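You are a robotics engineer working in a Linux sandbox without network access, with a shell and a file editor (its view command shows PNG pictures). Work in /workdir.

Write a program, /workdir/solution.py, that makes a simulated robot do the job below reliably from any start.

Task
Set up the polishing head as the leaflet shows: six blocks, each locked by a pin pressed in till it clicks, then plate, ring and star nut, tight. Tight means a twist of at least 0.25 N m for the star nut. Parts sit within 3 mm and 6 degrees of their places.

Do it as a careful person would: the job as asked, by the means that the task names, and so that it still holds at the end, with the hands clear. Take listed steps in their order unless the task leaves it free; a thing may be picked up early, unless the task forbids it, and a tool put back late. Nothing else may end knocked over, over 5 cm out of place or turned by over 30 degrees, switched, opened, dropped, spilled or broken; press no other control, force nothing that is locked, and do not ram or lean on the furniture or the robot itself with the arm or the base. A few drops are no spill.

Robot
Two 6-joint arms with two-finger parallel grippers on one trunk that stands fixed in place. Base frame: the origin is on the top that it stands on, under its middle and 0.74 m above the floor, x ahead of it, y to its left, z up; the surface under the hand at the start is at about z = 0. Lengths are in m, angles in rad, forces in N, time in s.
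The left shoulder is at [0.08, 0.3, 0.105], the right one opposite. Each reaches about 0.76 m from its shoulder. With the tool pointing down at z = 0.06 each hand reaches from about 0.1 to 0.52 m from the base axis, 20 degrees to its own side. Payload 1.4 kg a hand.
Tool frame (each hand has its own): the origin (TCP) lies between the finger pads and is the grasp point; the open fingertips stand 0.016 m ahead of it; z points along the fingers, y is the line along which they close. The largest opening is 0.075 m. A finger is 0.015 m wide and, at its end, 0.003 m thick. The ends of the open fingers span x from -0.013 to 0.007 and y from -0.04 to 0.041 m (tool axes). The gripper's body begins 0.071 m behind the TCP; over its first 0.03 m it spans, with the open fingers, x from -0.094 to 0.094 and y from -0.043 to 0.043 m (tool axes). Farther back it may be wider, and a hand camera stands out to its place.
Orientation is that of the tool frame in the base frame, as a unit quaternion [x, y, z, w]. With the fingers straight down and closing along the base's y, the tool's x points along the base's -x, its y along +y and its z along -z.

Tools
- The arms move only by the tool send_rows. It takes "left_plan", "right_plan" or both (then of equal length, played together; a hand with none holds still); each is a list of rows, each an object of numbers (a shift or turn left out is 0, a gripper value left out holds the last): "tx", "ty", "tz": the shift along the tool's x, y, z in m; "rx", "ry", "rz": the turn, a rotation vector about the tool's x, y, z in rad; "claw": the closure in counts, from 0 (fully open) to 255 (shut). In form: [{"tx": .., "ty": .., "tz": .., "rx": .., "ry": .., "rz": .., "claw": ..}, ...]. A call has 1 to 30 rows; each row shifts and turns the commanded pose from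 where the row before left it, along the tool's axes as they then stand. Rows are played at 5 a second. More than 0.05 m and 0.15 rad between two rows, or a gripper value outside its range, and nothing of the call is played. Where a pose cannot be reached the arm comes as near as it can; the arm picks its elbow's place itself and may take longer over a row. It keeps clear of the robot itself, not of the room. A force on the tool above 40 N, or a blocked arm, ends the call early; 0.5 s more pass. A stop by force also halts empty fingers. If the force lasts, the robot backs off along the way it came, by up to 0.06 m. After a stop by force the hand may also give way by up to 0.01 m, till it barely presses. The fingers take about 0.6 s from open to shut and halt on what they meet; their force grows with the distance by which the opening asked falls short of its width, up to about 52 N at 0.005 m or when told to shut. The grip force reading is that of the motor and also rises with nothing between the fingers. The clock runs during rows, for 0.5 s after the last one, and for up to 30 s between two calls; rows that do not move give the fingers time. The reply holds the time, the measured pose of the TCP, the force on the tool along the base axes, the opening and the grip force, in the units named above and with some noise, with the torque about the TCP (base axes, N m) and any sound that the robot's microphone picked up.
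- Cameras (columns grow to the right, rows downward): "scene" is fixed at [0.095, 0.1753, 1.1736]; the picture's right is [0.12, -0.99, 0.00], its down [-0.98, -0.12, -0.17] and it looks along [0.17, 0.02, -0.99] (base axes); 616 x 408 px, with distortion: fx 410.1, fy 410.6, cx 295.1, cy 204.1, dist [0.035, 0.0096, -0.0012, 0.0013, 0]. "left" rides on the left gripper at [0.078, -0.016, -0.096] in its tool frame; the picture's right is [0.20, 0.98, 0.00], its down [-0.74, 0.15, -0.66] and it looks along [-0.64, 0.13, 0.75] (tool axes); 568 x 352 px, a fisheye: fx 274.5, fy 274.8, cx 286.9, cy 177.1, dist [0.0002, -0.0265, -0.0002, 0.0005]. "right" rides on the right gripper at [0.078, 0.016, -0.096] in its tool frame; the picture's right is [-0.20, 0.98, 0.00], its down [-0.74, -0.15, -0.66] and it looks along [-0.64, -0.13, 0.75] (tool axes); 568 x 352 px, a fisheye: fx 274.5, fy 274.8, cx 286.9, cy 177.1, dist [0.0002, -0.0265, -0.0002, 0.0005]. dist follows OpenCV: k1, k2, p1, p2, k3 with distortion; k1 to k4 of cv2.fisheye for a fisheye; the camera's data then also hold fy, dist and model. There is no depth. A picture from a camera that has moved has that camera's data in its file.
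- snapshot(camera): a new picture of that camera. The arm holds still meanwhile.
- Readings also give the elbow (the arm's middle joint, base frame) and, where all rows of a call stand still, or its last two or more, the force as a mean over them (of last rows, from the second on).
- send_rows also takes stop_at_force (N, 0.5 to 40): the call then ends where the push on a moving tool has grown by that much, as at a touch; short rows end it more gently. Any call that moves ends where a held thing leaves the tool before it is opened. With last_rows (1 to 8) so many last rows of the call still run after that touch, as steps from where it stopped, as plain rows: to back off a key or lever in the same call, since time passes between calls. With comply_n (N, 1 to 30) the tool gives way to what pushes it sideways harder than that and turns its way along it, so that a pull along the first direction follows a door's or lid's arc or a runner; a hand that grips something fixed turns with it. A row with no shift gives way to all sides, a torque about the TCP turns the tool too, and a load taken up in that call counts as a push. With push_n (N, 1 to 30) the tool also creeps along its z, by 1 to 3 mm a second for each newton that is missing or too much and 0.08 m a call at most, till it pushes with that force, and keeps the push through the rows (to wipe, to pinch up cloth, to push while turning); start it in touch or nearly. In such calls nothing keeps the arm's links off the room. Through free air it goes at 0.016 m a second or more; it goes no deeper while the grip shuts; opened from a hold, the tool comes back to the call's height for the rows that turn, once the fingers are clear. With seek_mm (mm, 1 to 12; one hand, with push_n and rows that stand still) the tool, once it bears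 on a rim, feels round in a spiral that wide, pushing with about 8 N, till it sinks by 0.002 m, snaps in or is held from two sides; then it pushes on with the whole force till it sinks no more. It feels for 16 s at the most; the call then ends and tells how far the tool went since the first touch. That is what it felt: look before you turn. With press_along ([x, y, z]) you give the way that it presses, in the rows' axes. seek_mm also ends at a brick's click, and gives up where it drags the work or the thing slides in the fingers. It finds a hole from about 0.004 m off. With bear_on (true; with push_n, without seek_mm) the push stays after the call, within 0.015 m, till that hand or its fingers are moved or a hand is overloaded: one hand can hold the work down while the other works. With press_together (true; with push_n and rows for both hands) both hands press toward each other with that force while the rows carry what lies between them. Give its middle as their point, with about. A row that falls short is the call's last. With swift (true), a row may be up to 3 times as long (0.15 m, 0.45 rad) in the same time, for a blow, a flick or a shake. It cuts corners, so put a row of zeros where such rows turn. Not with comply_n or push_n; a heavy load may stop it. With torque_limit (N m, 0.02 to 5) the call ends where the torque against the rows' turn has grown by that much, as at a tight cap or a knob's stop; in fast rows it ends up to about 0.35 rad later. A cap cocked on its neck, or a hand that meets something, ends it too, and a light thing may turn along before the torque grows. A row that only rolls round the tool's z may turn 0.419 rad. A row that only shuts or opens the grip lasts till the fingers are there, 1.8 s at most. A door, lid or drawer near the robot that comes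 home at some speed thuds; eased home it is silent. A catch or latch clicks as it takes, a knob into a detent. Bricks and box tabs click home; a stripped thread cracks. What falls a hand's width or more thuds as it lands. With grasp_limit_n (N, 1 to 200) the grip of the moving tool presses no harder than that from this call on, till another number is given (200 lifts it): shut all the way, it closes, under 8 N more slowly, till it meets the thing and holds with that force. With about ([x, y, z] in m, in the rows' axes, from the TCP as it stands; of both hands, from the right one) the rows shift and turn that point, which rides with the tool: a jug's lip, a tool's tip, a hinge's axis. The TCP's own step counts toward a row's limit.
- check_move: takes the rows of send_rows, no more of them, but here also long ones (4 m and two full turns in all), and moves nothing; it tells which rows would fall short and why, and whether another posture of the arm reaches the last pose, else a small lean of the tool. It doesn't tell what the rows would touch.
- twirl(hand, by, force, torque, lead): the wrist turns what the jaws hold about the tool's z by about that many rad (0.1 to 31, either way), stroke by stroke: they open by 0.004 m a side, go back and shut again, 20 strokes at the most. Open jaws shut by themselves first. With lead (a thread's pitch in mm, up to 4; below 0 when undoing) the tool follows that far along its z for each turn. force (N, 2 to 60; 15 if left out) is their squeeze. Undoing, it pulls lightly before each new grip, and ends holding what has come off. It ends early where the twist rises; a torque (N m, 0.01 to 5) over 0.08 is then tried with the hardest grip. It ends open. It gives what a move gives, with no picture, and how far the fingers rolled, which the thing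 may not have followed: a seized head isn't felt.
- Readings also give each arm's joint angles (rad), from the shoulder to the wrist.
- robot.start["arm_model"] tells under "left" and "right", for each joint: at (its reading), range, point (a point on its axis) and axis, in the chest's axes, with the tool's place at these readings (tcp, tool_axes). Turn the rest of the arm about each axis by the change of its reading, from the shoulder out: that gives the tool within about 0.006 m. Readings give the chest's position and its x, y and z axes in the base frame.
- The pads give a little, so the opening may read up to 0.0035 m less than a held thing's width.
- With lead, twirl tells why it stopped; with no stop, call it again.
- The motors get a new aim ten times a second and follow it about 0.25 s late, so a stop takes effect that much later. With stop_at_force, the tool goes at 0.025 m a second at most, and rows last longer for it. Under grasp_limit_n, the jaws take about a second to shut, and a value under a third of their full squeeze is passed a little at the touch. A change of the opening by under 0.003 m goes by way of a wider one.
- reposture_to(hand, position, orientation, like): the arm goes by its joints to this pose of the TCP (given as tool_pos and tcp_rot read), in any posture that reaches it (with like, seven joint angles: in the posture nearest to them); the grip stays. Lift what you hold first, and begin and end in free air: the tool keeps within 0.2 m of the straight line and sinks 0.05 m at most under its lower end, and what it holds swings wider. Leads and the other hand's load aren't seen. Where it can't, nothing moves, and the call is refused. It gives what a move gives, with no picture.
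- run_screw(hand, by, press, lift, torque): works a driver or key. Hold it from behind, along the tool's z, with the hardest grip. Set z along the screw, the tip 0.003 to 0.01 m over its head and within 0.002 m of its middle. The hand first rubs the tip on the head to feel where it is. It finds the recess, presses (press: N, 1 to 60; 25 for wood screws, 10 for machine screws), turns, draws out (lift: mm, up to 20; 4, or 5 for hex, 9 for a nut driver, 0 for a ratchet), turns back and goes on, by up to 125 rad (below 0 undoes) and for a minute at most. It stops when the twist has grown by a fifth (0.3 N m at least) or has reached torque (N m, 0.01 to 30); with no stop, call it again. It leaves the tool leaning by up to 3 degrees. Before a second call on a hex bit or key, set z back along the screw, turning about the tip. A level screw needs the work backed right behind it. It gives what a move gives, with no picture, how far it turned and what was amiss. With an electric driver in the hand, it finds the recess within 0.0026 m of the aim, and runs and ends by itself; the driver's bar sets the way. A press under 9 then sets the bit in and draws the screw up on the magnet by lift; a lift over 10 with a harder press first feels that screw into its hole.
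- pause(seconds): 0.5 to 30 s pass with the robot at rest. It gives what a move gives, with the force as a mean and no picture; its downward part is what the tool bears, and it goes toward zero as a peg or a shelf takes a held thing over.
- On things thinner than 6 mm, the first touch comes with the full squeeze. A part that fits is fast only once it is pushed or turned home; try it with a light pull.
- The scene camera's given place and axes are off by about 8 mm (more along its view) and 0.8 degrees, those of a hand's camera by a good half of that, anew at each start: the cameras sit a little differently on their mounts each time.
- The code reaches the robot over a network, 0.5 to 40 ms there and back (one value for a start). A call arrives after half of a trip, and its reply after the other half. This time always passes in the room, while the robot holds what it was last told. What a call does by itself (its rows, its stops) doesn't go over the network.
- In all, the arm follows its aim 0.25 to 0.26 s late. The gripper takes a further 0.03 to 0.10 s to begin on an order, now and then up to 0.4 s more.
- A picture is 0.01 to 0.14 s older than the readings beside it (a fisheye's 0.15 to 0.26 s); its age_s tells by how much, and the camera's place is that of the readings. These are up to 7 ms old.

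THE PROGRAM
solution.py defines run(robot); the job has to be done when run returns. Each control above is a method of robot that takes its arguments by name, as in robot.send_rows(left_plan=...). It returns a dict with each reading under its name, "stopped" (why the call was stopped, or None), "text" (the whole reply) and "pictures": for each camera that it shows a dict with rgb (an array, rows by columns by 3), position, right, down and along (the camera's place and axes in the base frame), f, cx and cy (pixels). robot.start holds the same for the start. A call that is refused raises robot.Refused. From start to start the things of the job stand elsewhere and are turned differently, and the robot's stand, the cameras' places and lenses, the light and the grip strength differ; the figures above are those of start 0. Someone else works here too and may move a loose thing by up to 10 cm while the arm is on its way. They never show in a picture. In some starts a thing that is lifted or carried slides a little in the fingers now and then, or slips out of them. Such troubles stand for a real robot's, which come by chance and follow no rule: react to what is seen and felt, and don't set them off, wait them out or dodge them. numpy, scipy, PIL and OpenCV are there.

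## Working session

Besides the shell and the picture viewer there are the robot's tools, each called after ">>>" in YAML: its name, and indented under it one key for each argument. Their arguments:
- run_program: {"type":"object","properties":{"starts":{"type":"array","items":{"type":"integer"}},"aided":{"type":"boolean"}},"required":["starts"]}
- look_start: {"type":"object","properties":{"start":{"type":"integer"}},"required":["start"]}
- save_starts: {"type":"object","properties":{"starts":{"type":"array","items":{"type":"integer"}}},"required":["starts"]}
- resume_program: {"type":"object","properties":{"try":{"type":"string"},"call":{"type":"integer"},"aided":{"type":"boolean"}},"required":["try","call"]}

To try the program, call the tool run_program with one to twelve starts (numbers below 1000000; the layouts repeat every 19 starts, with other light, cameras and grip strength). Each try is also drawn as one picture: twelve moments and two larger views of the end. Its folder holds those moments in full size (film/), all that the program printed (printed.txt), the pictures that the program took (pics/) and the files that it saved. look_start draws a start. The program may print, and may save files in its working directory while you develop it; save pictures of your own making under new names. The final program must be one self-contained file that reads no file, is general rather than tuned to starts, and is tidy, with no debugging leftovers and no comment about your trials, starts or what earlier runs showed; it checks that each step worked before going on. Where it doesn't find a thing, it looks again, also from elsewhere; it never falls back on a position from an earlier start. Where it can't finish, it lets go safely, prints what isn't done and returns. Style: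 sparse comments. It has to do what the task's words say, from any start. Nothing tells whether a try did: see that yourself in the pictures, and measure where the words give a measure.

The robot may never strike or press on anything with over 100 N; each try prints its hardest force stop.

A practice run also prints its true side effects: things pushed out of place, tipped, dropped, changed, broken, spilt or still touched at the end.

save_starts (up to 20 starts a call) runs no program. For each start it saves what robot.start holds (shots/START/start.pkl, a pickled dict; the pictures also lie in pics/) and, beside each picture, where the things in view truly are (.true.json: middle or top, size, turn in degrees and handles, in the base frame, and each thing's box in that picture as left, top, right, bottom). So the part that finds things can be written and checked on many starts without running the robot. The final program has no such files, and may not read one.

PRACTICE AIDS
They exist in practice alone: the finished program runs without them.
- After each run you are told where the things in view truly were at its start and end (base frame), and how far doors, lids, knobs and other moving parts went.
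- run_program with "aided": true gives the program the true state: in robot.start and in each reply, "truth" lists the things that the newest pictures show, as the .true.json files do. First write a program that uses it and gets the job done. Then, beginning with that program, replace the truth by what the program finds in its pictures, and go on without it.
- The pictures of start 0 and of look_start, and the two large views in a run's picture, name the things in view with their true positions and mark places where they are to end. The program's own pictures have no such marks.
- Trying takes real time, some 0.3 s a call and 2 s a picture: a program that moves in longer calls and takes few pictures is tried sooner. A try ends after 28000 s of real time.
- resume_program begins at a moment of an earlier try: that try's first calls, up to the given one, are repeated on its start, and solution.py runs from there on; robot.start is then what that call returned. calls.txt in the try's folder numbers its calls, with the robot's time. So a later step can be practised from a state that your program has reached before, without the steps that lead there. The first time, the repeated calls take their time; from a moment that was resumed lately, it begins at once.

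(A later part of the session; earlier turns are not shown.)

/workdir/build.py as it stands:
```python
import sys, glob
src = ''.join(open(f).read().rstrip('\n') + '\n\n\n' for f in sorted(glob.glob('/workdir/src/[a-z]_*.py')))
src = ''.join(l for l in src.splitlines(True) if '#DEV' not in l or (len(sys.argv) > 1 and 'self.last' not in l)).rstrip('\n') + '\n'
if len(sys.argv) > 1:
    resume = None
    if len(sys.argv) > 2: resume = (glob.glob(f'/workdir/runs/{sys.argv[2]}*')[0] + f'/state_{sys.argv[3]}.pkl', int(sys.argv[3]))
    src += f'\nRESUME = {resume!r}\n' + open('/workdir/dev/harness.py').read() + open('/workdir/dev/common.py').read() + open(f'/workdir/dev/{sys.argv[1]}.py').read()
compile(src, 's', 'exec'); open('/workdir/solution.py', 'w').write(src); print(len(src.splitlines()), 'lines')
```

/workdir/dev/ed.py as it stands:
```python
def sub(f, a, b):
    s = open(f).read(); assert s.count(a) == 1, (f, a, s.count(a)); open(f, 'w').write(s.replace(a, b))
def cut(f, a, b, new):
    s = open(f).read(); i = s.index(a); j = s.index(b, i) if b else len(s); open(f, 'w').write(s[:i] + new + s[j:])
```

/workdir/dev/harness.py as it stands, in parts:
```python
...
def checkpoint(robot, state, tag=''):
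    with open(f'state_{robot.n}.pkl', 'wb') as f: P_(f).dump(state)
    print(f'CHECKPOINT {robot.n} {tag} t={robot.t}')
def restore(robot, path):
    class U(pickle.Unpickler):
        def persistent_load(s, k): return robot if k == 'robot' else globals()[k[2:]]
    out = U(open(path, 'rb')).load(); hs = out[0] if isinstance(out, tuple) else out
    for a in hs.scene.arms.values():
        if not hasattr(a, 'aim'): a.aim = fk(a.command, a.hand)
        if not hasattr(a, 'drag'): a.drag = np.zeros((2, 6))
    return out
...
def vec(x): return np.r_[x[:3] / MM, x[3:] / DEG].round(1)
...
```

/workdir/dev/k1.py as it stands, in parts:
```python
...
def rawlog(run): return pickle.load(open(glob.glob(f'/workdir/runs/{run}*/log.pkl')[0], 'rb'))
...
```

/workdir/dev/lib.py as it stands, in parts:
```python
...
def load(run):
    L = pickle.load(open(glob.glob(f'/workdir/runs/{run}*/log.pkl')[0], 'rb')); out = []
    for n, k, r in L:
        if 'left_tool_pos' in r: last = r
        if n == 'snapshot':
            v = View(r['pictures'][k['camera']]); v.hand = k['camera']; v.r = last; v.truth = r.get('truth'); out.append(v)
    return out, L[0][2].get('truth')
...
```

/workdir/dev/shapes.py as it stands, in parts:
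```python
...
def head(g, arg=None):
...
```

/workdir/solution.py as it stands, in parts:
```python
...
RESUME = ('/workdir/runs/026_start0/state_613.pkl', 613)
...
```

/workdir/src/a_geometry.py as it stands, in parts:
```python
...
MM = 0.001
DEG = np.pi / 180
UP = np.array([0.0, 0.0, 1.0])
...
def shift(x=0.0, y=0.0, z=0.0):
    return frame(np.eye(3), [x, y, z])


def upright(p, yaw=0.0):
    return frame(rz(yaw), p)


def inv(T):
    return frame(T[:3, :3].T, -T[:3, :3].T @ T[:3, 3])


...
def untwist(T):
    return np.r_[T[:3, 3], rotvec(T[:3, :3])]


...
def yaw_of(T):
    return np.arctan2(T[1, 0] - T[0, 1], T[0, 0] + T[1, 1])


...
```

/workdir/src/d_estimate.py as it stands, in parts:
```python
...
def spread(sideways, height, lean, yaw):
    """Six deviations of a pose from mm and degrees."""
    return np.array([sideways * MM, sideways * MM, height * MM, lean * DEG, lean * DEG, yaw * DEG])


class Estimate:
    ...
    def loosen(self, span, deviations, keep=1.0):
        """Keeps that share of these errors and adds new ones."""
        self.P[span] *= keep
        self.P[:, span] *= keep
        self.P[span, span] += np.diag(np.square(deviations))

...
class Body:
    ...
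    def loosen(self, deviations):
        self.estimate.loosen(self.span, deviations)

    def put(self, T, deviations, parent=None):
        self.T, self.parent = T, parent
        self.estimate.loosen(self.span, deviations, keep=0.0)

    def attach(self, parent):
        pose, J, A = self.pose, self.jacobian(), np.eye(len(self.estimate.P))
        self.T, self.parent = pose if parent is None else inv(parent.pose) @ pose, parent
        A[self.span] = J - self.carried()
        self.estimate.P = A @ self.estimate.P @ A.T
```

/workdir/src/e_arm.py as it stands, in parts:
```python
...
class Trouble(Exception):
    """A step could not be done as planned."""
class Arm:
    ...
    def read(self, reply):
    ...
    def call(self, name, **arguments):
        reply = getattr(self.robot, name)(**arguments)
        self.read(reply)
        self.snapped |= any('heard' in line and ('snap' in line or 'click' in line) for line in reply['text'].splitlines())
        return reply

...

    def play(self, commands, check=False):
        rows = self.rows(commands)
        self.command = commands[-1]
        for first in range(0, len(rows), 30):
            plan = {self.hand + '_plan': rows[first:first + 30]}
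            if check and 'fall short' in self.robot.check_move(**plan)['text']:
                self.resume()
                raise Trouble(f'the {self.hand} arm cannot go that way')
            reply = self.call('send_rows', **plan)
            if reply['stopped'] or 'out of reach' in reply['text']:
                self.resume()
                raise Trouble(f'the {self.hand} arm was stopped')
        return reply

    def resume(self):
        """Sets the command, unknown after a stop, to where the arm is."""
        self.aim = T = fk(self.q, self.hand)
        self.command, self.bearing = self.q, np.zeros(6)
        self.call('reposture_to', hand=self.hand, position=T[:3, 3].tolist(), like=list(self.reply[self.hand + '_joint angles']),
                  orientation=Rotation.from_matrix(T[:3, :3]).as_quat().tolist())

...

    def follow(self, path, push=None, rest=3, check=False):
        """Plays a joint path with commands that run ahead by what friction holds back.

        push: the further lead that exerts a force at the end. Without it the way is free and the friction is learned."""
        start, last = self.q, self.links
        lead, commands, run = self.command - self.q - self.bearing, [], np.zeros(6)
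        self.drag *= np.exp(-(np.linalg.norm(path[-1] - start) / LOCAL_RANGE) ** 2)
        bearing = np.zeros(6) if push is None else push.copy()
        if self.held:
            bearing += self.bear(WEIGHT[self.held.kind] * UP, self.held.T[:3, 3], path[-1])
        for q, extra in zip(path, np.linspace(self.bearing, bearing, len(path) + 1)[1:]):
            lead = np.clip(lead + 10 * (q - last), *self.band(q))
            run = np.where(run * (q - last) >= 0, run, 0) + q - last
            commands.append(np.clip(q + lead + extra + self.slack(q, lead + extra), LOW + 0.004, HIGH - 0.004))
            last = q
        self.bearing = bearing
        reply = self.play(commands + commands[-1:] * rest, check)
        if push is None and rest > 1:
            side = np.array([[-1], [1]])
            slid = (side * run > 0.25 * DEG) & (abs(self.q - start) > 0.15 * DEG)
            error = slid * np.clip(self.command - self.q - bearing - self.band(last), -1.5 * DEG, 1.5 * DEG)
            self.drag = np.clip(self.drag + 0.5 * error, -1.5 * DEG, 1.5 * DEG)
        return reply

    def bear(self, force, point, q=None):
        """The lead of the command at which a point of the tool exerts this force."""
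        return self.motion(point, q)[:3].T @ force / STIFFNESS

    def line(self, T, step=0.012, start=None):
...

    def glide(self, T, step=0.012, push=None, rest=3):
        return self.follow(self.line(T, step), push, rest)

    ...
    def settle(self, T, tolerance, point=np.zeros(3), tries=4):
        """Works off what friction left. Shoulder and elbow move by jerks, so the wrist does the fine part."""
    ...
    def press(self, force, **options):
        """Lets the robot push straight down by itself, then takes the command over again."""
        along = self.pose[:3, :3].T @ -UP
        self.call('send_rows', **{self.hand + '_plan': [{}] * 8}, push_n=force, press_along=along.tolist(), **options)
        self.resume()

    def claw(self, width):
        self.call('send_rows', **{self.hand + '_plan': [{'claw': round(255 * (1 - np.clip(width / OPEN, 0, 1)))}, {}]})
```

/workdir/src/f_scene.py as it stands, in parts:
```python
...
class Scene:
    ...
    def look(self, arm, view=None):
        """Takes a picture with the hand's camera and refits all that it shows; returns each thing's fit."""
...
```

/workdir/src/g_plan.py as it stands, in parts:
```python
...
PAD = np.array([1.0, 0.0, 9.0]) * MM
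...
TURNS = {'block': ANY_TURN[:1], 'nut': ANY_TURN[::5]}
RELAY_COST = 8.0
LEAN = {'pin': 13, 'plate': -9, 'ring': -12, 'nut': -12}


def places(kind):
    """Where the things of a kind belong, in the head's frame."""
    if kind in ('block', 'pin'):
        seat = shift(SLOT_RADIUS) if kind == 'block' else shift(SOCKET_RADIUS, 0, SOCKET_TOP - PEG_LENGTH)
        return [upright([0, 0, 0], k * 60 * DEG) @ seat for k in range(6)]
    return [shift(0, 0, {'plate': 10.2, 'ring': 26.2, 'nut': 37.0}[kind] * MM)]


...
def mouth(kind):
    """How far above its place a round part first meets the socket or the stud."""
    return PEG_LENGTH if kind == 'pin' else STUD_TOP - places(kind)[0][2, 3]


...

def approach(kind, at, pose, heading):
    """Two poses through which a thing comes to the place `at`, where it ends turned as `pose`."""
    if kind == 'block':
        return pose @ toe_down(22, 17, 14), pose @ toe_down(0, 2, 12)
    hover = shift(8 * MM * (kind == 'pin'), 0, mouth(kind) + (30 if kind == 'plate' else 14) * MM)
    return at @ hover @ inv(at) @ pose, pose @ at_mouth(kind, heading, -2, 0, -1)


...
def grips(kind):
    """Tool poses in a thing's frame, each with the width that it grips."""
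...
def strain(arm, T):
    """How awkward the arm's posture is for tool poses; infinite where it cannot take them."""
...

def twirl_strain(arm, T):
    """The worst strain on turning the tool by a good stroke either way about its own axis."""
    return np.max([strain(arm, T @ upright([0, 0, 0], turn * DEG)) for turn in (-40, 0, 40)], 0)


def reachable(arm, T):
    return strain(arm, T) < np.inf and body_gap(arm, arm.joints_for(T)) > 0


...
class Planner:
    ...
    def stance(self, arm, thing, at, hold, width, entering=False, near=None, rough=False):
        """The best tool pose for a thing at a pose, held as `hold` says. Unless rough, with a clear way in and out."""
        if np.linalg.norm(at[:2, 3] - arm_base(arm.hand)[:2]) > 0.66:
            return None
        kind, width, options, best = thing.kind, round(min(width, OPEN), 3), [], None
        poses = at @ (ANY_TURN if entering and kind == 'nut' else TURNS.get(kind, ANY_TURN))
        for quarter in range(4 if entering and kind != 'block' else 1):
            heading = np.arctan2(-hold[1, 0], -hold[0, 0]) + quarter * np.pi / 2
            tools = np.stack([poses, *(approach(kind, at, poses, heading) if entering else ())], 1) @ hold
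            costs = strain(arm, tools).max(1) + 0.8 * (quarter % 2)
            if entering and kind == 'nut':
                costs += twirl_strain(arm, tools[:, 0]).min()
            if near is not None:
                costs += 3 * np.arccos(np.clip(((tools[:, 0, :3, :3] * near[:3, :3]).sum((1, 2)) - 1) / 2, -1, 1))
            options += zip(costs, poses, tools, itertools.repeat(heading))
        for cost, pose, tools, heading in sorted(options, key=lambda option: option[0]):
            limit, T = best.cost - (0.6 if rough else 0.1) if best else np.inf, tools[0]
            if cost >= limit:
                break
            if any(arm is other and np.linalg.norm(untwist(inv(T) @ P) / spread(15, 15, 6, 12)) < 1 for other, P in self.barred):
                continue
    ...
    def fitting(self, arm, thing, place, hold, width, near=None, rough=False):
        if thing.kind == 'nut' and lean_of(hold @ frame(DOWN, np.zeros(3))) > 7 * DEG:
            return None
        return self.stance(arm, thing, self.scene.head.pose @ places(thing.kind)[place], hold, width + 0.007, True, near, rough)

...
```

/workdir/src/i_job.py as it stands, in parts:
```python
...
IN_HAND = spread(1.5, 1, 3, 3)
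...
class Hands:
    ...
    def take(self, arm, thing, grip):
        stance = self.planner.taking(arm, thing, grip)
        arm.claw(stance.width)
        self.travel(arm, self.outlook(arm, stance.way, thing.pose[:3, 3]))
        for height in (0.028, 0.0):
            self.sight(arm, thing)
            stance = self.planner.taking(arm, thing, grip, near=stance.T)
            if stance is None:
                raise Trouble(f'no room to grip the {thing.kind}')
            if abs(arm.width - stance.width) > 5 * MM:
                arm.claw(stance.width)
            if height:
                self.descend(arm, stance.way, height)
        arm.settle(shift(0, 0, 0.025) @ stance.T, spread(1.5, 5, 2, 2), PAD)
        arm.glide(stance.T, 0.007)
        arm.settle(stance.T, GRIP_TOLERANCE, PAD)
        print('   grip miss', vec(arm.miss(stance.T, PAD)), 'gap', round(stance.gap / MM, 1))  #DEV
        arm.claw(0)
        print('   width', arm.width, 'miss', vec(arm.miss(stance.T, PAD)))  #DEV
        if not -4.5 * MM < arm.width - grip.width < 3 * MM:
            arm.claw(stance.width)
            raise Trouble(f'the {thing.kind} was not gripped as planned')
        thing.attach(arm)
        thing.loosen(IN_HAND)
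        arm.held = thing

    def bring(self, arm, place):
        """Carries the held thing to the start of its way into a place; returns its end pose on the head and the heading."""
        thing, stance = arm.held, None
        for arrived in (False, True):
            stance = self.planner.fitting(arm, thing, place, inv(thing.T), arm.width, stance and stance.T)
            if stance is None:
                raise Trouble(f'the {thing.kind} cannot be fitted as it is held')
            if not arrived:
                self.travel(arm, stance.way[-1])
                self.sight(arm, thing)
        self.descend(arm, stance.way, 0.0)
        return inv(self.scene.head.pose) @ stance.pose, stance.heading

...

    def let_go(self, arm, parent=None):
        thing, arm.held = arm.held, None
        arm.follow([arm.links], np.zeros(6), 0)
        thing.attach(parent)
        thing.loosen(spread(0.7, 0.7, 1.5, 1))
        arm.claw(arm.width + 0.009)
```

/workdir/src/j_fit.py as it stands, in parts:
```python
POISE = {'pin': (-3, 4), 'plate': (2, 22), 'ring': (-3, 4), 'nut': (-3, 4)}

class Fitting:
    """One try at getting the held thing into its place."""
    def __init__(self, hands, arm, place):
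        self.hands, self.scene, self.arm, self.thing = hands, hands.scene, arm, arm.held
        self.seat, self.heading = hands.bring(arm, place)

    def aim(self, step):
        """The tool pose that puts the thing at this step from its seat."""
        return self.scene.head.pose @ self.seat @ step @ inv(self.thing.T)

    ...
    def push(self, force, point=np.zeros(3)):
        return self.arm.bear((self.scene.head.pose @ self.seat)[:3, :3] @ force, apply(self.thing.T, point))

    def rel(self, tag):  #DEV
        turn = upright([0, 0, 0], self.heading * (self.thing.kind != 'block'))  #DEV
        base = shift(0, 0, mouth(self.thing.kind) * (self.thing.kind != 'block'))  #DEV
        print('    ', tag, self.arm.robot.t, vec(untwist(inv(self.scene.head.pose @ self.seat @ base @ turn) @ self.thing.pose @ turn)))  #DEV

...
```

```bash
cd /workdir; python3 - <<'E'
exec(open('dev/ed.py').read())
f='src/e_arm.py'
sub(f,"def play(self, commands, check=False):","def play(self, commands, check=False, **stops):")
sub(f,"""self.call('send_rows', **plan)
            if reply['stopped'] or 'out of reach' in reply['text']:
                self.resume()
""","""self.call('send_rows', **plan, **stops)
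            if reply['stopped'] or 'out of reach' in reply['text']:
                self.resume()
                if stops:
                    break
""")
sub(f,"rest=3, check=False):","rest=3, **options):")
sub(f,"commands[-1:] * rest, check)","commands[-1:] * rest, **options)")
sub(f,"""    def glide(self, T, step=0.012, push=None, rest=3):
        return self.follow(self.line(T, step), push, rest)""","""    def glide(self, T, step=0.012, push=None, rest=3, **options):
        return self.follow(self.line(T, step), push, rest, **options)""")
f='src/g_plan.py'
cut(f,"def twirl_strain","def reachable","")
sub(f,"def approach(",'''def screwed(angle):
    """How the nut moves when it is turned clockwise."""
    return upright([0, 0, -PITCH * angle / (2 * np.pi)], -angle)


def approach(''')
sub(f,"RELAY_COST = 8.0\n","RELAY_COST = 8.0\nSTROKE, PITCH = 120 * DEG, 1.75 * MM\n")
sub(f,"'nut': -12}","'nut': 0}")
cut(f,"            if entering and kind == 'nut':\n                costs +=","            if near is not None","""            if kind == 'nut' and (entering or thing.place is not None):
                costs = np.max([costs] + [strain(arm, poses @ screwed(share * STROKE) @ hold) for share in (0.25, 0.5, 0.75, 1)], 0)
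""")
cut(f,"        if thing.kind == 'nut' and lean_of","        return self.stance(arm, thing, self.scene.head","")
sub(f,"range(4 if entering and kind != 'block' else 1)","range(4 if entering and LEAN.get(kind) else 1)")
E
cat > dev/x14.py <<'E'
def main(robot):
    hs, f = restore(robot, RESUME[0]); sc = hs.scene; arm = f.arm; nut = f.thing; foot = nut.T[:3, 3]
    def see(tag):
        sc.look(arm); f.rel(tag); print('      ', [(t['centre'], t['yaw'], t['tilt']) for t in robot.truth if 'nut' in t['name']], arm.force, arm.reply[arm.hand + '_torque'], (arm.q / DEG).round())
    nut.loosen(spread(1, 1, 2, 2)); see('hover')
    f = Fitting(hs, arm, 0); top = shift(0, 0, mouth('nut')); see('brought')
    for off in (3.0, 2.0, 1.2, 0):
        def step(z, a=0): return top @ shift(off * MM, 0, z * MM) @ screwed(a)
        arm.glide(f.aim(step(5)), .005); sc.look(arm)
        arm.settle(f.aim(step(4)), spread(.4, 2, 1, 6), foot); see('settled')
        arm.glide(f.aim(step(-1)), .002, f.push(-4 * UP)); see('down')
        arm.glide(f.aim(step(-1, STROKE)), .018, f.push(-4 * UP)); see('turned')
        arm.glide(f.aim(step(2, STROKE)), .002, f.push(2 * UP)); see('pulled')
        if f.off()[2] < mouth('nut') + .5 * MM: break
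        arm.glide(f.aim(step(8, STROKE)), .005); arm.glide(f.aim(step(8)), .025)
    checkpoint(robot, (hs, f))
E
python3 build.py x14 026 613
```

```text
1440 lines
```

>>> resume_program:
  try: "runs/026_start0"
  call: 613
  aided: true

```text
start 0: the program ran to its end; ended at 1107 s after 33 calls; force stops 0; side effects: ph nut is still touched; picture: runs/028_start0/film.png
truly, at the start (base frame, m): polishing head middle [0.336, 0.141, 0.04], turned -85.0 degrees; abrasive block middle [0.255, 0.341, 0.029], turned 178.0 degrees; abrasive block middle [0.133, 0.468, 0.029], turned 149.0 degrees; abrasive block middle [0.264, 0.606, 0.029], turned 96.0 degrees; abrasive block middle [0.408, 0.356, 0.029], turned 40.0 degrees; abrasive block middle [0.347, 0.472, 0.029], turned -40.0 degrees; abrasive block middle [0.462, 0.475, 0.029], turned 94.0 degrees; clamp plate middle [0.438, -0.139, 0.008], turned -13.0 degrees; water ring middle [0.468, -0.241, 0.006], turned -103.0 degrees; lock pin middle [0.179, -0.07, 0.021], turned -109.0 degrees; lock pin middle [0.161, -0.121, 0.021], turned -109.0 degrees; lock pin middle [0.292, -0.329, 0.017], turned -169.0 degrees; lock pin middle [0.23, -0.088, 0.021], turned -109.0 degrees; lock pin middle [0.212, -0.139, 0.021], turned -109.0 degrees; lock pin middle [0.315, -0.252, 0.017], turned 117.0 degrees; star nut middle [0.403, -0.335, 0.008], turned -25.0 degrees
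truly, at the end (base frame, m): polishing head middle [0.336, 0.141, 0.04], turned -85.0 degrees; abrasive block middle [0.263, 0.175, 0.061], turned 155.0 degrees; abrasive block middle [0.403, 0.187, 0.061], turned 35.0 degrees; abrasive block middle [0.41, 0.106, 0.061], turned -25.0 degrees; abrasive block middle [0.343, 0.059, 0.061], turned -86.0 degrees; abrasive block middle [0.269, 0.094, 0.061], turned -145.0 degrees; abrasive block middle [0.33, 0.222, 0.061], turned 95.0 degrees; clamp plate middle [0.336, 0.14, 0.05], turned 34.0 degrees; water ring middle [0.336, 0.14, 0.064], turned -39.0 degrees; lock pin middle [0.164, 0.207, 0.014], turned -72.0 degrees; lock pin middle [0.347, 0.012, 0.053], turned -116.0 degrees; lock pin middle [0.234, 0.069, 0.059], turned -124.0 degrees; lock pin middle [0.443, 0.215, 0.05], turned -5.0 degrees; lock pin middle [0.454, 0.085, 0.05], turned -65.0 degrees; lock pin middle [0.123, 0.222, 0.012], turned 11.0 degrees; star nut middle [0.336, 0.141, 0.086], turned -14.0 degrees
[([0.334, 0.144, 0.092], 107.0, 0)] [ 3.34 -2.75  0.75] [0.04, 0.0, 0.03] [-28.  21.  85.  76.   2.  13.]
  [628] look left 0.7s he0:0.94/1 nu13:0.71/0 ri8:0.84/0 bl1:0.99/1 pl7:0.98/0 bl5:0.96/1 bl6:0.94/1 bl4:0.93/1 bl2:0.98/0 bl3:1.00/0
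     down 1072.5 [-2.   3.4 -0.4  0.2 -0.1 -0.2]
       [([0.334, 0.144, 0.087], 107.0, 0)] [ 3.72 -2.85  4.81] [0.03, 0.03, 0.03] [-28.  21.  86.  74.   2.  12.]
  [630] look left 1.0s he0:0.95/0 nu13:0.74/0 ri8:0.75/1 bl2:0.93/1 bl6:0.95/0 pl7:0.76/1 bl3:0.92/1 bl1:0.84/1 pi12:0.38/1! bl4:0.93/1 bl5:1.00/1
     turned 1079.2 [   3.     1.6   -0.4    0.9   -0.7 -119.6]
       [([0.34, 0.142, 0.087], -13.0, 1)] [ 1.94 -3.06  6.  ] [0.03, 0.03, 0.08] [-37.  10. 100.  70.   1. -98.]
  [632] look left 0.8s he0:0.97/1 nu13:0.73/0 ri8:0.67/0 bl2:0.97/0 bl6:0.90/0 pl7:0.80/1 bl3:0.91/1 bl1:0.92/1 pi12:0.57/1! bl4:0.92/1 bl5:1.00/1
     pulled 1082.0 [   0.3    2.8    5.9    1.1   -0.7 -120.3]
       [([0.338, 0.144, 0.093], -14.0, 1)] [-0.43 -0.32 -2.82] [0.0, -0.05, 0.05] [-37.   9. 100.  71.   1. -98.]
  [636] look left 0.9s he0:0.96/1 nu13:0.74/0 ri8:0.86/1 bl1:0.98/1 pl7:1.00/0 bl5:0.96/1 bl6:0.87/1 bl4:0.95/1 bl2:0.98/0 bl3:1.00/0
  [640] look left 1.0s he0:0.95/2 nu13:0.66/0 ri8:0.82/0 bl1:0.99/0 pl7:0.99/0 bl5:0.98/1 bl6:0.87/1 bl4:0.94/1 bl2:0.96/0 bl3:1.00/0
     settled 1095.1 [-1.2  1.9  2.2  0.2  0.3 -0. ]
       [([0.334, 0.142, 0.09], 107.0, 0)] [ 3.57 -1.65  0.6 ] [0.1, 0.0, 0.01] [-28.  21.  85.  75.   2.  13.]
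  [642] look left 0.8s he0:0.99/2 nu13:0.72/0 ri8:0.83/1 bl1:0.99/1 pl7:0.98/1 bl5:0.98/1 bl6:0.92/1 bl4:0.92/1 bl2:0.98/0 bl3:1.00/0
     down 1097.7 [ 1.   0.7 -1.3  0.1 -0.2 -0.1]
       [([0.336, 0.141, 0.086], 106.0, 0)] [ 4.21 -3.71  4.69] [0.29, 0.05, 0.03] [-28.  21.  86.  74.   1.  13.]
  [644] look left 1.0s he0:0.96/0 nu13:0.73/0 ri8:0.66/0 bl2:1.00/0 bl6:0.96/0 pl7:0.78/1 bl3:0.93/1 bl1:0.90/1 pi12:0.48/1! bl4:0.95/1 bl5:1.00/1
     turned 1104.5 [  -0.5   -0.7   -1.8    0.1   -0.3 -119.4]
       [([0.336, 0.141, 0.086], -13.0, 0)] [ 1.72 -2.28  5.64] [-0.14, -0.02, 0.08] [-38.  10. 100.  71.   1. -97.]
  [646] look left 0.9s he0:0.98/2 nu13:0.65/0 ri8:0.63/1 bl2:0.99/1 bl6:0.93/0 pl7:0.77/1 bl3:0.93/1 bl1:0.82/1 pi12:0.38/1! bl4:0.90/1 bl5:0.97/1
     pulled 1107.2 [  -0.6   -0.6   -1.9    0.1   -0.2 -120.1]
       [([0.336, 0.141, 0.086], -14.0, 0)] [-2.39  0.33 -9.04] [0.06, -0.22, 0.07] [-38.  10. 100.  71.   1. -98.]
CHECKPOINT 646  t=1107.2
END calls 646 sim 1107.2 real 133 waiting 120
```

```bash
cd /workdir; python3 - <<'E'
exec(open('dev/ed.py').read())
f='src/j_fit.py'
open(f,'a').write('''
    def lock(self):
        """Presses the pin in till it clicks."""
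        for force in (10, 18, 28):
            if not self.arm.snapped:
                self.arm.press(force)
                self.rel(f'pressed {force}')  #DEV
        return self.arm.snapped

    def start_nut(self, aside):
        """Centres the nut on the stud, turns it by one stroke and tries with a light pull whether the thread has taken."""
        arm, top = self.arm, shift(aside * MM / 2, 0, mouth('nut'))
        self.scene.look(arm)
        arm.glide(self.aim(shift(0, 0, 6 * MM) @ top), 0.005)
        self.scene.look(arm)
        arm.settle(self.aim(shift(0, 0, 4 * MM) @ top), spread(0.5, 2, 1, 6), self.thing.T[:3, 3])
        self.rel('settled')  #DEV
        arm.glide(self.aim(shift(0, 0, -MM) @ top), 0.002, self.push(-4 * UP))
        self.rel('down')  #DEV
        arm.glide(self.aim(shift(0, 0, -MM) @ top @ screwed(STROKE)), 0.018, self.push(-4 * UP))
        self.rel('turned')  #DEV
        low = self.off()[2]
        arm.glide(shift(0, 0, 3 * MM) @ arm.pose, 0.002, self.push(2 * UP))
        self.rel('pulled')  #DEV
        return self.off()[2] < low + 2 * MM and np.hypot(*self.off()[:2]) < 3.5 * MM


class Tightening:
    """Runs the nut down stroke by stroke and pulls it tight."""

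    def __init__(self, hands, arm, nut, grip):
        self.hands, self.scene, self.arm, self.nut, self.grip = hands, hands.scene, arm, nut, grip

    def turn(self, angle, step, **stops):
        """Turns the held nut; returns the angle that it went."""
        arm, before = self.arm, self.nut.pose
        axis = self.scene.head.pose @ shift(0, 0, (inv(self.scene.head.pose) @ before)[2, 3])
        arm.glide(axis @ screwed(angle) @ inv(axis) @ arm.pose, step, arm.bear(-1.5 * UP, PAD), **stops)
        print('    turn', arm.robot.t, round(angle / DEG), round(-yaw_of(inv(before) @ self.nut.pose) / DEG, 1), 'lag', (arm.command - arm.q) / DEG, arm.force, arm.reply[arm.hand + '_torque'])  #DEV
        return -yaw_of(inv(before) @ self.nut.pose)

    def regrip(self):
        arm, nut = self.arm, self.nut
        self.hands.let_go(arm, self.scene.head, 0.02)
        nut.put(upright([0, 0, nut.T[2, 3]], yaw_of(nut.T)), spread(0.2, 0.7, 0.3, 6), self.scene.head)
        stance = self.hands.planner.stance(arm, nut, nut.pose, self.grip.T, arm.width)
        if stance is None:
            raise Trouble('no room to turn the nut')
        arm.glide(stance.T, 0.026)
        self.scene.look(arm)
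        print('    nut at', vec(untwist(nut.T)), [(t['centre'], t['yaw']) for t in arm.robot.truth or [] if 'nut' in t['name']])  #DEV
        stance = self.hands.planner.stance(arm, nut, nut.pose, self.grip.T, arm.width, near=stance.T) or stance
        arm.settle(stance.T, spread(1.2, 1.5, 2, 5), PAD, 2)
        self.hands.grasp(arm, nut, self.grip.width)

    def run(self):
        for _ in range(40):
            left = (inv(self.scene.head.pose @ places('nut')[0]) @ self.nut.pose)[2, 3]
            gone = self.turn(STROKE, 0.024 if left > 3 * MM else 0.007, torque_limit=0.25)
            if gone < STROKE - 15 * DEG:
                return
            self.regrip()
''')
sub(f,"        self.seat, self.heading = hands.bring(arm, place)\n","        self.seat, self.heading = hands.bring(arm, place)\n        arm.snapped = False\n")
sub(f,", 'ring': (-3, 4), 'nut': (-3, 4)}",", 'ring': (-3, 4)}")
f='src/i_job.py'
cut(f,"        arm.claw(0)\n","    def bring",'''        self.grasp(arm, thing, grip.width)

    def grasp(self, arm, thing, width):
        opening = arm.width
        arm.claw(0)
        print('   width', arm.width)  #DEV
        if not -4.5 * MM < arm.width - width < 4.5 * MM:
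            arm.claw(opening)
            raise Trouble(f'the {thing.kind} was not gripped as planned')
        thing.attach(arm)
        thing.loosen(IN_HAND)
        arm.held = thing

''')
sub(f,"def let_go(self, arm, parent=None):","def let_go(self, arm, parent=None, play=0.009):")
sub(f,"arm.claw(arm.width + 0.009)","arm.claw(arm.width + play)")
E
cat > dev/x14.py <<'E'
def main(robot):
    hs, f = restore(robot, RESUME[0]); sc = hs.scene; arm = f.arm; nut = f.thing; nut.place = 0
    t = Tightening(hs, arm, nut, grips('nut')[0]); t.regrip(); t.run()
    checkpoint(robot, (hs, t))
    for k in range(5): t.turn(3 * DEG, .004)
E
python3 build.py x14 028 646
```

```text
1496 lines
```

>>> resume_program:
  try: "runs/028_start0"
  call: 646
  aided: true

```text
start 0: the program ran to its end; ended at 1390 s after 112 calls; force stops 0; side effects: ph nut is still touched; picture: runs/029_start0/film.png
truly, at the start (base frame, m): polishing head middle [0.336, 0.141, 0.04], turned -85.0 degrees; abrasive block middle [0.255, 0.341, 0.029], turned 178.0 degrees; abrasive block middle [0.133, 0.468, 0.029], turned 149.0 degrees; abrasive block middle [0.264, 0.606, 0.029], turned 96.0 degrees; abrasive block middle [0.408, 0.356, 0.029], turned 40.0 degrees; abrasive block middle [0.347, 0.472, 0.029], turned -40.0 degrees; abrasive block middle [0.462, 0.475, 0.029], turned 94.0 degrees; clamp plate middle [0.438, -0.139, 0.008], turned -13.0 degrees; water ring middle [0.468, -0.241, 0.006], turned -103.0 degrees; lock pin middle [0.179, -0.07, 0.021], turned -109.0 degrees; lock pin middle [0.161, -0.121, 0.021], turned -109.0 degrees; lock pin middle [0.292, -0.329, 0.017], turned -169.0 degrees; lock pin middle [0.23, -0.088, 0.021], turned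 -109.0 degrees; lock pin middle [0.212, -0.139, 0.021], turned -109.0 degrees; lock pin middle [0.315, -0.252, 0.017], turned 117.0 degrees; star nut middle [0.403, -0.335, 0.008], turned -25.0 degrees
truly, at the end (base frame, m): polishing head middle [0.336, 0.141, 0.04], turned -85.0 degrees; abrasive block middle [0.263, 0.175, 0.061], turned 155.0 degrees; abrasive block middle [0.403, 0.187, 0.061], turned 35.0 degrees; abrasive block middle [0.41, 0.106, 0.061], turned -25.0 degrees; abrasive block middle [0.343, 0.059, 0.061], turned -86.0 degrees; abrasive block middle [0.269, 0.094, 0.061], turned -145.0 degrees; abrasive block middle [0.33, 0.222, 0.061], turned 95.0 degrees; clamp plate middle [0.336, 0.14, 0.05], turned 34.0 degrees; water ring middle [0.336, 0.14, 0.063], turned -40.0 degrees; lock pin middle [0.164, 0.207, 0.014], turned -72.0 degrees; lock pin middle [0.347, 0.012, 0.053], turned -116.0 degrees; lock pin middle [0.234, 0.069, 0.059], turned -124.0 degrees; lock pin middle [0.443, 0.215, 0.05], turned -5.0 degrees; lock pin middle [0.123, 0.222, 0.012], turned 11.0 degrees; star nut middle [0.336, 0.141, 0.077], turned -1.0 degrees; pin holder middle [0.187, -0.13, 0.007], turned -109.0 degrees
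:0.94/1 bl4:0.96/1 pl7:0.99/1 bl1:0.90/1 bl3:0.86/1 bl6:0.88/0 bl2:0.87/1
    nut at [  -0.1    0.1   40.3    0.    -0.1 -162.3] [([0.336, 0.141, 0.079], 112.0)]
   width 0.0364
    turn 1297.5 120 119.1 lag [-0.26 -0.92  1.16 -0.87  0.96 -1.44] [ 3.4  -2.19  2.32] [-0.2, -0.24, 0.09]
  [726] look left 0.9s he0:0.98/0 nu13:0.76/1 ri8:0.81/1 bl5:0.96/1 bl4:0.96/1 pl7:1.00/1 bl1:0.89/1 bl3:0.86/1 bl6:0.93/1 bl2:0.97/1
    nut at [-0.1  0.1 39.8 -0.1 -0.  78.6] [([0.336, 0.141, 0.079], -6.0)]
   width 0.0368
    turn 1322.2 120 119.5 lag [-0.36 -0.74  1.   -0.68  0.93 -0.91] [ 4.47 -2.86  3.36] [-0.12, 0.17, 0.12]
  [734] look left 0.6s he0:0.96/0 nu13:0.77/1 ri8:0.84/0 bl5:0.96/1 bl4:0.97/1 pl7:0.99/1 bl1:0.90/1 bl3:0.88/1 bl6:0.93/0 bl2:0.87/1
    nut at [ -0.    0.   39.3  -0.   -0.  -40.8] [([0.336, 0.141, 0.078], -126.0)]
   width 0.0366
    turn 1347.3 120 119.8 lag [-0.42 -0.5   0.76 -0.51  0.26 -0.56] [ 4.91 -2.88  3.64] [-0.04, 0.39, 0.07]
  [742] look left 0.6s he0:0.96/0 nu13:0.71/1 ri8:0.77/0 bl5:0.94/0 bl4:0.97/1 pl7:0.99/1 bl1:0.89/1 bl3:0.85/1 bl6:0.90/1 bl2:0.97/1
    nut at [   0.     0.    39.     0.    -0.  -160.1] [([0.336, 0.141, 0.077], 114.0)]
   width 0.0367
  [745] send_rows: stopped in row 29 (left hand): the torque grew by the amount asked; the commanded pose is now the measured one
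    turn 1372.5 120 112.5 lag [ 0.    0.    0.    0.   -0.11 -0.06] [-0.6 -0.1  0.5] [0.15, -0.41, -0.05]
  [750] look left 0.9s he0:0.94/1 nu13:0.71/1 ri8:0.87/0 bl5:0.97/0 bl1:1.00/2 pl7:0.93/0 bl4:0.93/1 bl6:0.91/1 pi9:0.20/0! bl3:0.94/1 bl2:0.92/0
    nut at [-0.1  0.  38.3 -0.  -0.  86.8] [([0.336, 0.141, 0.077], 1.0)]
   width 0.0366
  [752] send_rows: stopped in row 4 (left hand): the torque grew by the amount asked; the commanded pose is now the measured one
    turn 1381.4 120 1.3 lag [-0.11  0.    0.    0.11  0.    0.  ] [ 0.8  0.7 -0.1] [-0.07, 0.03, -0.04]
CHECKPOINT 753  t=1381.4
    turn 1383.1 3 0.6 lag [-0.48  1.15 -0.79  0.08 -0.28 -2.66] [-5.49  2.48 -0.08] [-0.04, -0.11, 0.43]
    turn 1384.8 3 0.4 lag [-0.6   1.13 -0.85  0.17 -0.43 -2.72] [-6.06  3.55  0.42] [-0.09, -0.14, 0.41]
    turn 1386.6 3 0.3 lag [-0.6   1.14 -0.73  0.09 -0.34 -2.83] [-5.74  3.45  0.34] [-0.1, -0.18, 0.42]
    turn 1388.3 3 0.3 lag [-0.6   1.25 -0.86  0.15 -0.33 -2.81] [-4.71  3.36 -0.03] [-0.16, -0.11, 0.44]
    turn 1390.0 3 0.3 lag [-0.61  1.19 -0.91  0.25 -0.16 -2.75] [-4.81  3.49  0.13] [-0.08, -0.13, 0.38]
END calls 758 sim 1390.0 real 1171 waiting 1155
```

```bash
cd /workdir; for d in runs/022* runs/023* runs/029*; do echo $d $(stat -c '%y' $d/log.pkl $d/film.png $d/printed.txt 2>/dev/null | cut -c12-19); done; grep -v "look\|width" runs/029_start0/printed.txt | cut -c1-150 | head -30; tail -5 runs/029_start0/calls.txt; nproc
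```

```text
runs/022_start0 19:47:17 00:00:00 19:47:17
runs/022_start1 19:47:15 00:00:00 19:47:15
runs/022_start3 19:47:17 00:00:00 19:47:17
runs/022_start4 19:47:14 00:00:00 19:47:14
runs/023_start0 19:51:46 00:00:00 19:51:46
runs/023_start1 19:51:47 00:00:00 19:51:47
runs/023_start3 19:51:48 00:00:00 19:51:48
runs/029_start0 21:08:58 00:00:00 21:08:58
    nut at [-0.1  0.1 46.7 -0.1 -0.1 70.8] [([0.336, 0.141, 0.086], -14.0)]
    turn 1123.9 120 118.9 lag [-0.32 -0.8   1.11 -0.78 -0.34 -1.52] [ 3.13 -1.91  2.71] [-0.14, -0.52, 0.07]
    nut at [ -0.1   0.   46.4   0.   -0.1 -47.9] [([0.336, 0.141, 0.085], -133.0)]
    turn 1138.7 120 119.4 lag [-0.19 -0.8   0.99 -0.76 -0.29 -1.16] [ 4.99 -3.17  3.21] [0.01, 0.01, 0.07]
    nut at [  -0.1    0.1   45.7    0.1   -0.1 -167.4] [([0.336, 0.141, 0.084], 108.0)]
    turn 1154.0 120 119.5 lag [-0.27 -0.87  0.98 -0.85 -0.49 -1.1 ] [ 3.21 -2.47  2.4 ] [0.11, -0.2, 0.08]
    nut at [-0.2  0.1 44.8 -0.1 -0.1 72.9] [([0.336, 0.141, 0.084], -12.0)]
    turn 1170.8 120 119.8 lag [-0.15 -0.78  0.92 -0.88  0.75 -0.92] [ 4.14 -3.24  3.52] [0.02, 0.18, 0.11]
    nut at [ -0.1   0.1  44.5  -0.   -0.1 -47.3] [([0.336, 0.141, 0.083], -132.0)]
    turn 1186.1 120 119.0 lag [-0.21 -0.96  1.33 -1.09  1.04 -1.51] [ 3.52 -2.7   3.06] [-0.18, -0.11, 0.09]
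    nut at [   0.     0.    44.2    0.    -0.  -166.6] [([0.336, 0.141, 0.083], 109.0)]
    turn 1201.9 120 119.3 lag [-0.2  -0.93  1.22 -0.88 -0.31 -1.27] [ 4.37 -2.98  3.46] [0.03, 0.01, 0.08]
    nut at [-0.   0.  43.6 -0.  -0.  74.4] [([0.336, 0.141, 0.082], -11.0)]
    turn 1219.6 120 119.4 lag [-0.2  -0.84  1.08 -0.72 -0.38 -1.26] [ 3.6  -2.26  2.79] [0.03, -0.09, 0.11]
    nut at [ -0.1   0.1  42.7   0.   -0.1 -44.6] [([0.336, 0.141, 0.082], -130.0)]
    turn 1234.6 120 118.9 lag [-0.27 -0.94  1.27 -0.8  -0.29 -1.5 ] [ 2.9  -1.77  3.31] [-0.03, -0.34, 0.05]
    nut at [  -0.     0.    42.2    0.    -0.  -164.5] [([0.336, 0.141, 0.081], 111.0)]
    turn 1249.9 120 119.7 lag [-0.24 -0.76  1.04 -0.75 -0.32 -0.83] [ 5.77 -2.68  3.53] [0.02, 0.39, 0.06]
    nut at [-0.   0.  41.7 -0.  -0.  75.2] [([0.336, 0.141, 0.08], -9.0)]
    turn 1264.9 120 119.3 lag [-0.37 -0.75  1.03 -0.77 -0.22 -1.18] [ 4.24 -2.83  2.88] [0.01, -0.06, 0.1]
    nut at [ -0.    0.   41.2  -0.   -0.  -43.9] [([0.336, 0.141, 0.08], -128.0)]
    turn 1282.0 120 119.1 lag [-0.24 -0.95  1.15 -1.06 -0.42 -1.44] [ 3.1  -3.17  2.37] [0.13, -0.15, 0.08]
    nut at [  -0.1    0.1   40.3    0.    -0.1 -162.3] [([0.336, 0.141, 0.079], 112.0)]
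    turn 1297.5 120 119.1 lag [-0.26 -0.92  1.16 -0.87  0.96 -1.44] [ 3.4  -2.19  2.32] [-0.2, -0.24, 0.09]
    nut at [-0.1  0.1 39.8 -0.1 -0.  78.6] [([0.336, 0.141, 0.079], -6.0)]
    turn 1322.2 120 119.5 lag [-0.36 -0.74  1.   -0.68  0.93 -0.91] [ 4.47 -2.86  3.36] [-0.12, 0.17, 0.12]
    nut at [ -0.    0.   39.3  -0.   -0.  -40.8] [([0.336, 0.141, 0.078], -126.0)]
    turn 1347.3 120 119.8 lag [-0.42 -0.5   0.76 -0.51  0.26 -0.56] [ 4.91 -2.88  3.64] [-0.04, 0.39, 0.07]
    nut at [   0.     0.    39.     0.    -0.  -160.1] [([0.336, 0.141, 0.077], 114.0)]
  [745] send_rows: stopped in row 29 (left hand): the torque grew by the amount asked; the commanded pose is now the measured one
754 1383.1 s send_rows
755 1384.8 s send_rows
756 1386.6 s send_rows
757 1388.3 s send_rows
758 1390.0 s send_rows
2
```

```bash
cd /workdir; sed -n '/^666 /,/^682 /p' runs/029_start0/calls.txt; cd dev; python3 - <<'E'
from k1 import *
L=rawlog('029')
for i in range(20,36):
    n,k,r=L[i]; print(646+i,n,len(k.get('left_plan',[])),k.get('left_plan',[{}])[0].get('claw'),r.get('t'),r.get('left_grip_width'),r.get('left_grip_force'))
E
grep END ../runs/01[358]_start0/printed.txt ../runs/02[056]_start0/printed.txt
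```

```text
666 1154.7 s send_rows
667 1155.8 s send_rows
668 1160.6 s send_rows
669 1160.6 s snapshot
670 1163.0 s send_rows
671 1170.8 s send_rows
672 1171.5 s send_rows
673 1172.6 s send_rows
674 1177.4 s send_rows
675 1177.4 s snapshot
676 1180.0 s send_rows
677 1186.1 s send_rows
678 1186.8 s send_rows
679 1188.0 s send_rows
680 1192.7 s send_rows
681 1192.7 s snapshot
682 1195.3 s send_rows
666 send_rows 1 None 1154.7 0.0368 52.2
667 send_rows 2 62 1155.8 0.0569 0.0
668 send_rows 21 None 1160.6 0.0569 0.1
669 snapshot 0 None None None None
670 send_rows 2 255 1163.0 0.0367 52.0
671 send_rows 22 None 1170.8 0.0367 51.9
672 send_rows 1 None 1171.5 0.0367 51.8
673 send_rows 2 62 1172.6 0.0565 0.1
674 send_rows 21 None 1177.4 0.0565 0.1
675 snapshot 0 None None None None
676 send_rows 2 255 1180.0 0.0367 51.7
677 send_rows 22 None 1186.1 0.0367 51.8
678 send_rows 1 None 1186.8 0.0367 52.4
679 send_rows 2 62 1188.0 0.0566 0.0
680 send_rows 21 None 1192.7 0.0566 0.0
681 snapshot 0 None None None None
../runs/013_start0/printed.txt:END calls 126 sim 162.2 real 318 waiting 299
../runs/015_start0/printed.txt:END calls 245 sim 353.6 real 361 waiting 314
../runs/018_start0/printed.txt:END calls 501 sim 904.8 real 928 waiting 847
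../runs/020_start0/printed.txt:END calls 491 sim 882.7 real 79 waiting 73
../runs/025_start0/printed.txt:END calls 560 sim 973.9 real 311 waiting 294
../runs/026_start0/printed.txt:END calls 621 sim 1072.3 real 139 waiting 122
```

```bash
cd /workdir; ls shots/1 shots/1/pics; python3 - <<'E'
import cv2, numpy as np, pickle
ims=[]
for s in (1,4,7,11,13,17):
    d=pickle.load(open(f'shots/{s}/start.pkl','rb')); ims.append(np.asarray(d['pictures']['scene']['rgb'])[...,::-1])
cv2.imwrite('v/a.png',np.vstack([np.hstack(ims[:3]),np.hstack(ims[3:])]))
E
cat dev/plansim.py
```

```text
shots/1:
pics
start.pkl

shots/1/pics:
000_left.json
000_left.png
000_left.true.json
000_right.json
000_right.png
000_right.true.json
000_scene.json
000_scene.png
000_scene.true.json
from lib import *
class Rb: pass
RESUME=None; exec(open('harness.py').read())
LAY=pickle.load(open('lay.pkl','rb'))
rng=np.random.default_rng(int(os.environ.get('SEED',0)))
for i in map(int,sys.argv[1:]):
    rb=Rb(); rb.start=pickle.load(open(f'../shots/{i}/start.pkl','rb'))
    sc=Scene(rb); pl=Planner(sc)
    for a in sc.arms.values(): a.errors[:6]=rng.normal(size=6)*1.5*DEG
    for kind,T,t in true_things(LAY[i]): sc.add(kind,T)
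    t0=time.time(); out=[]
    for kind in ('block','pin','plate','ring','nut'):
        for step in range(14):
            if not any(t.kind==kind and t.place is None for t in sc.things): break
            m=pl.next_move(kind)
            if m is None: out.append(f'**{kind} STUCK**'); break
            tilt=round(np.degrees(lean_of(m.grip.T@frame(DOWN,[0,0,0]))))
            if m.spot is not None: m.thing.put(m.spot,ON_TABLE[kind]); out.append(f'{kind[:2]}{m.arm.hand[0].upper()}{tilt}>relay({m.spot[0,3]:.2f},{m.spot[1,3]:.2f})')
            else:
                f=pl.fitting(m.arm,m.thing,m.place,m.grip.T,m.grip.width)
                m.thing.put(places(kind)[m.place],ON_TABLE[kind],sc.head); m.thing.place=m.place; out.append(f'{kind[:2]}{m.arm.hand[0].upper()}{tilt}:{f.cost:.1f}/{f.gap*1000:.0f}')
    print(i,f'{time.time()-t0:.0f}s',*out,flush=True)
```

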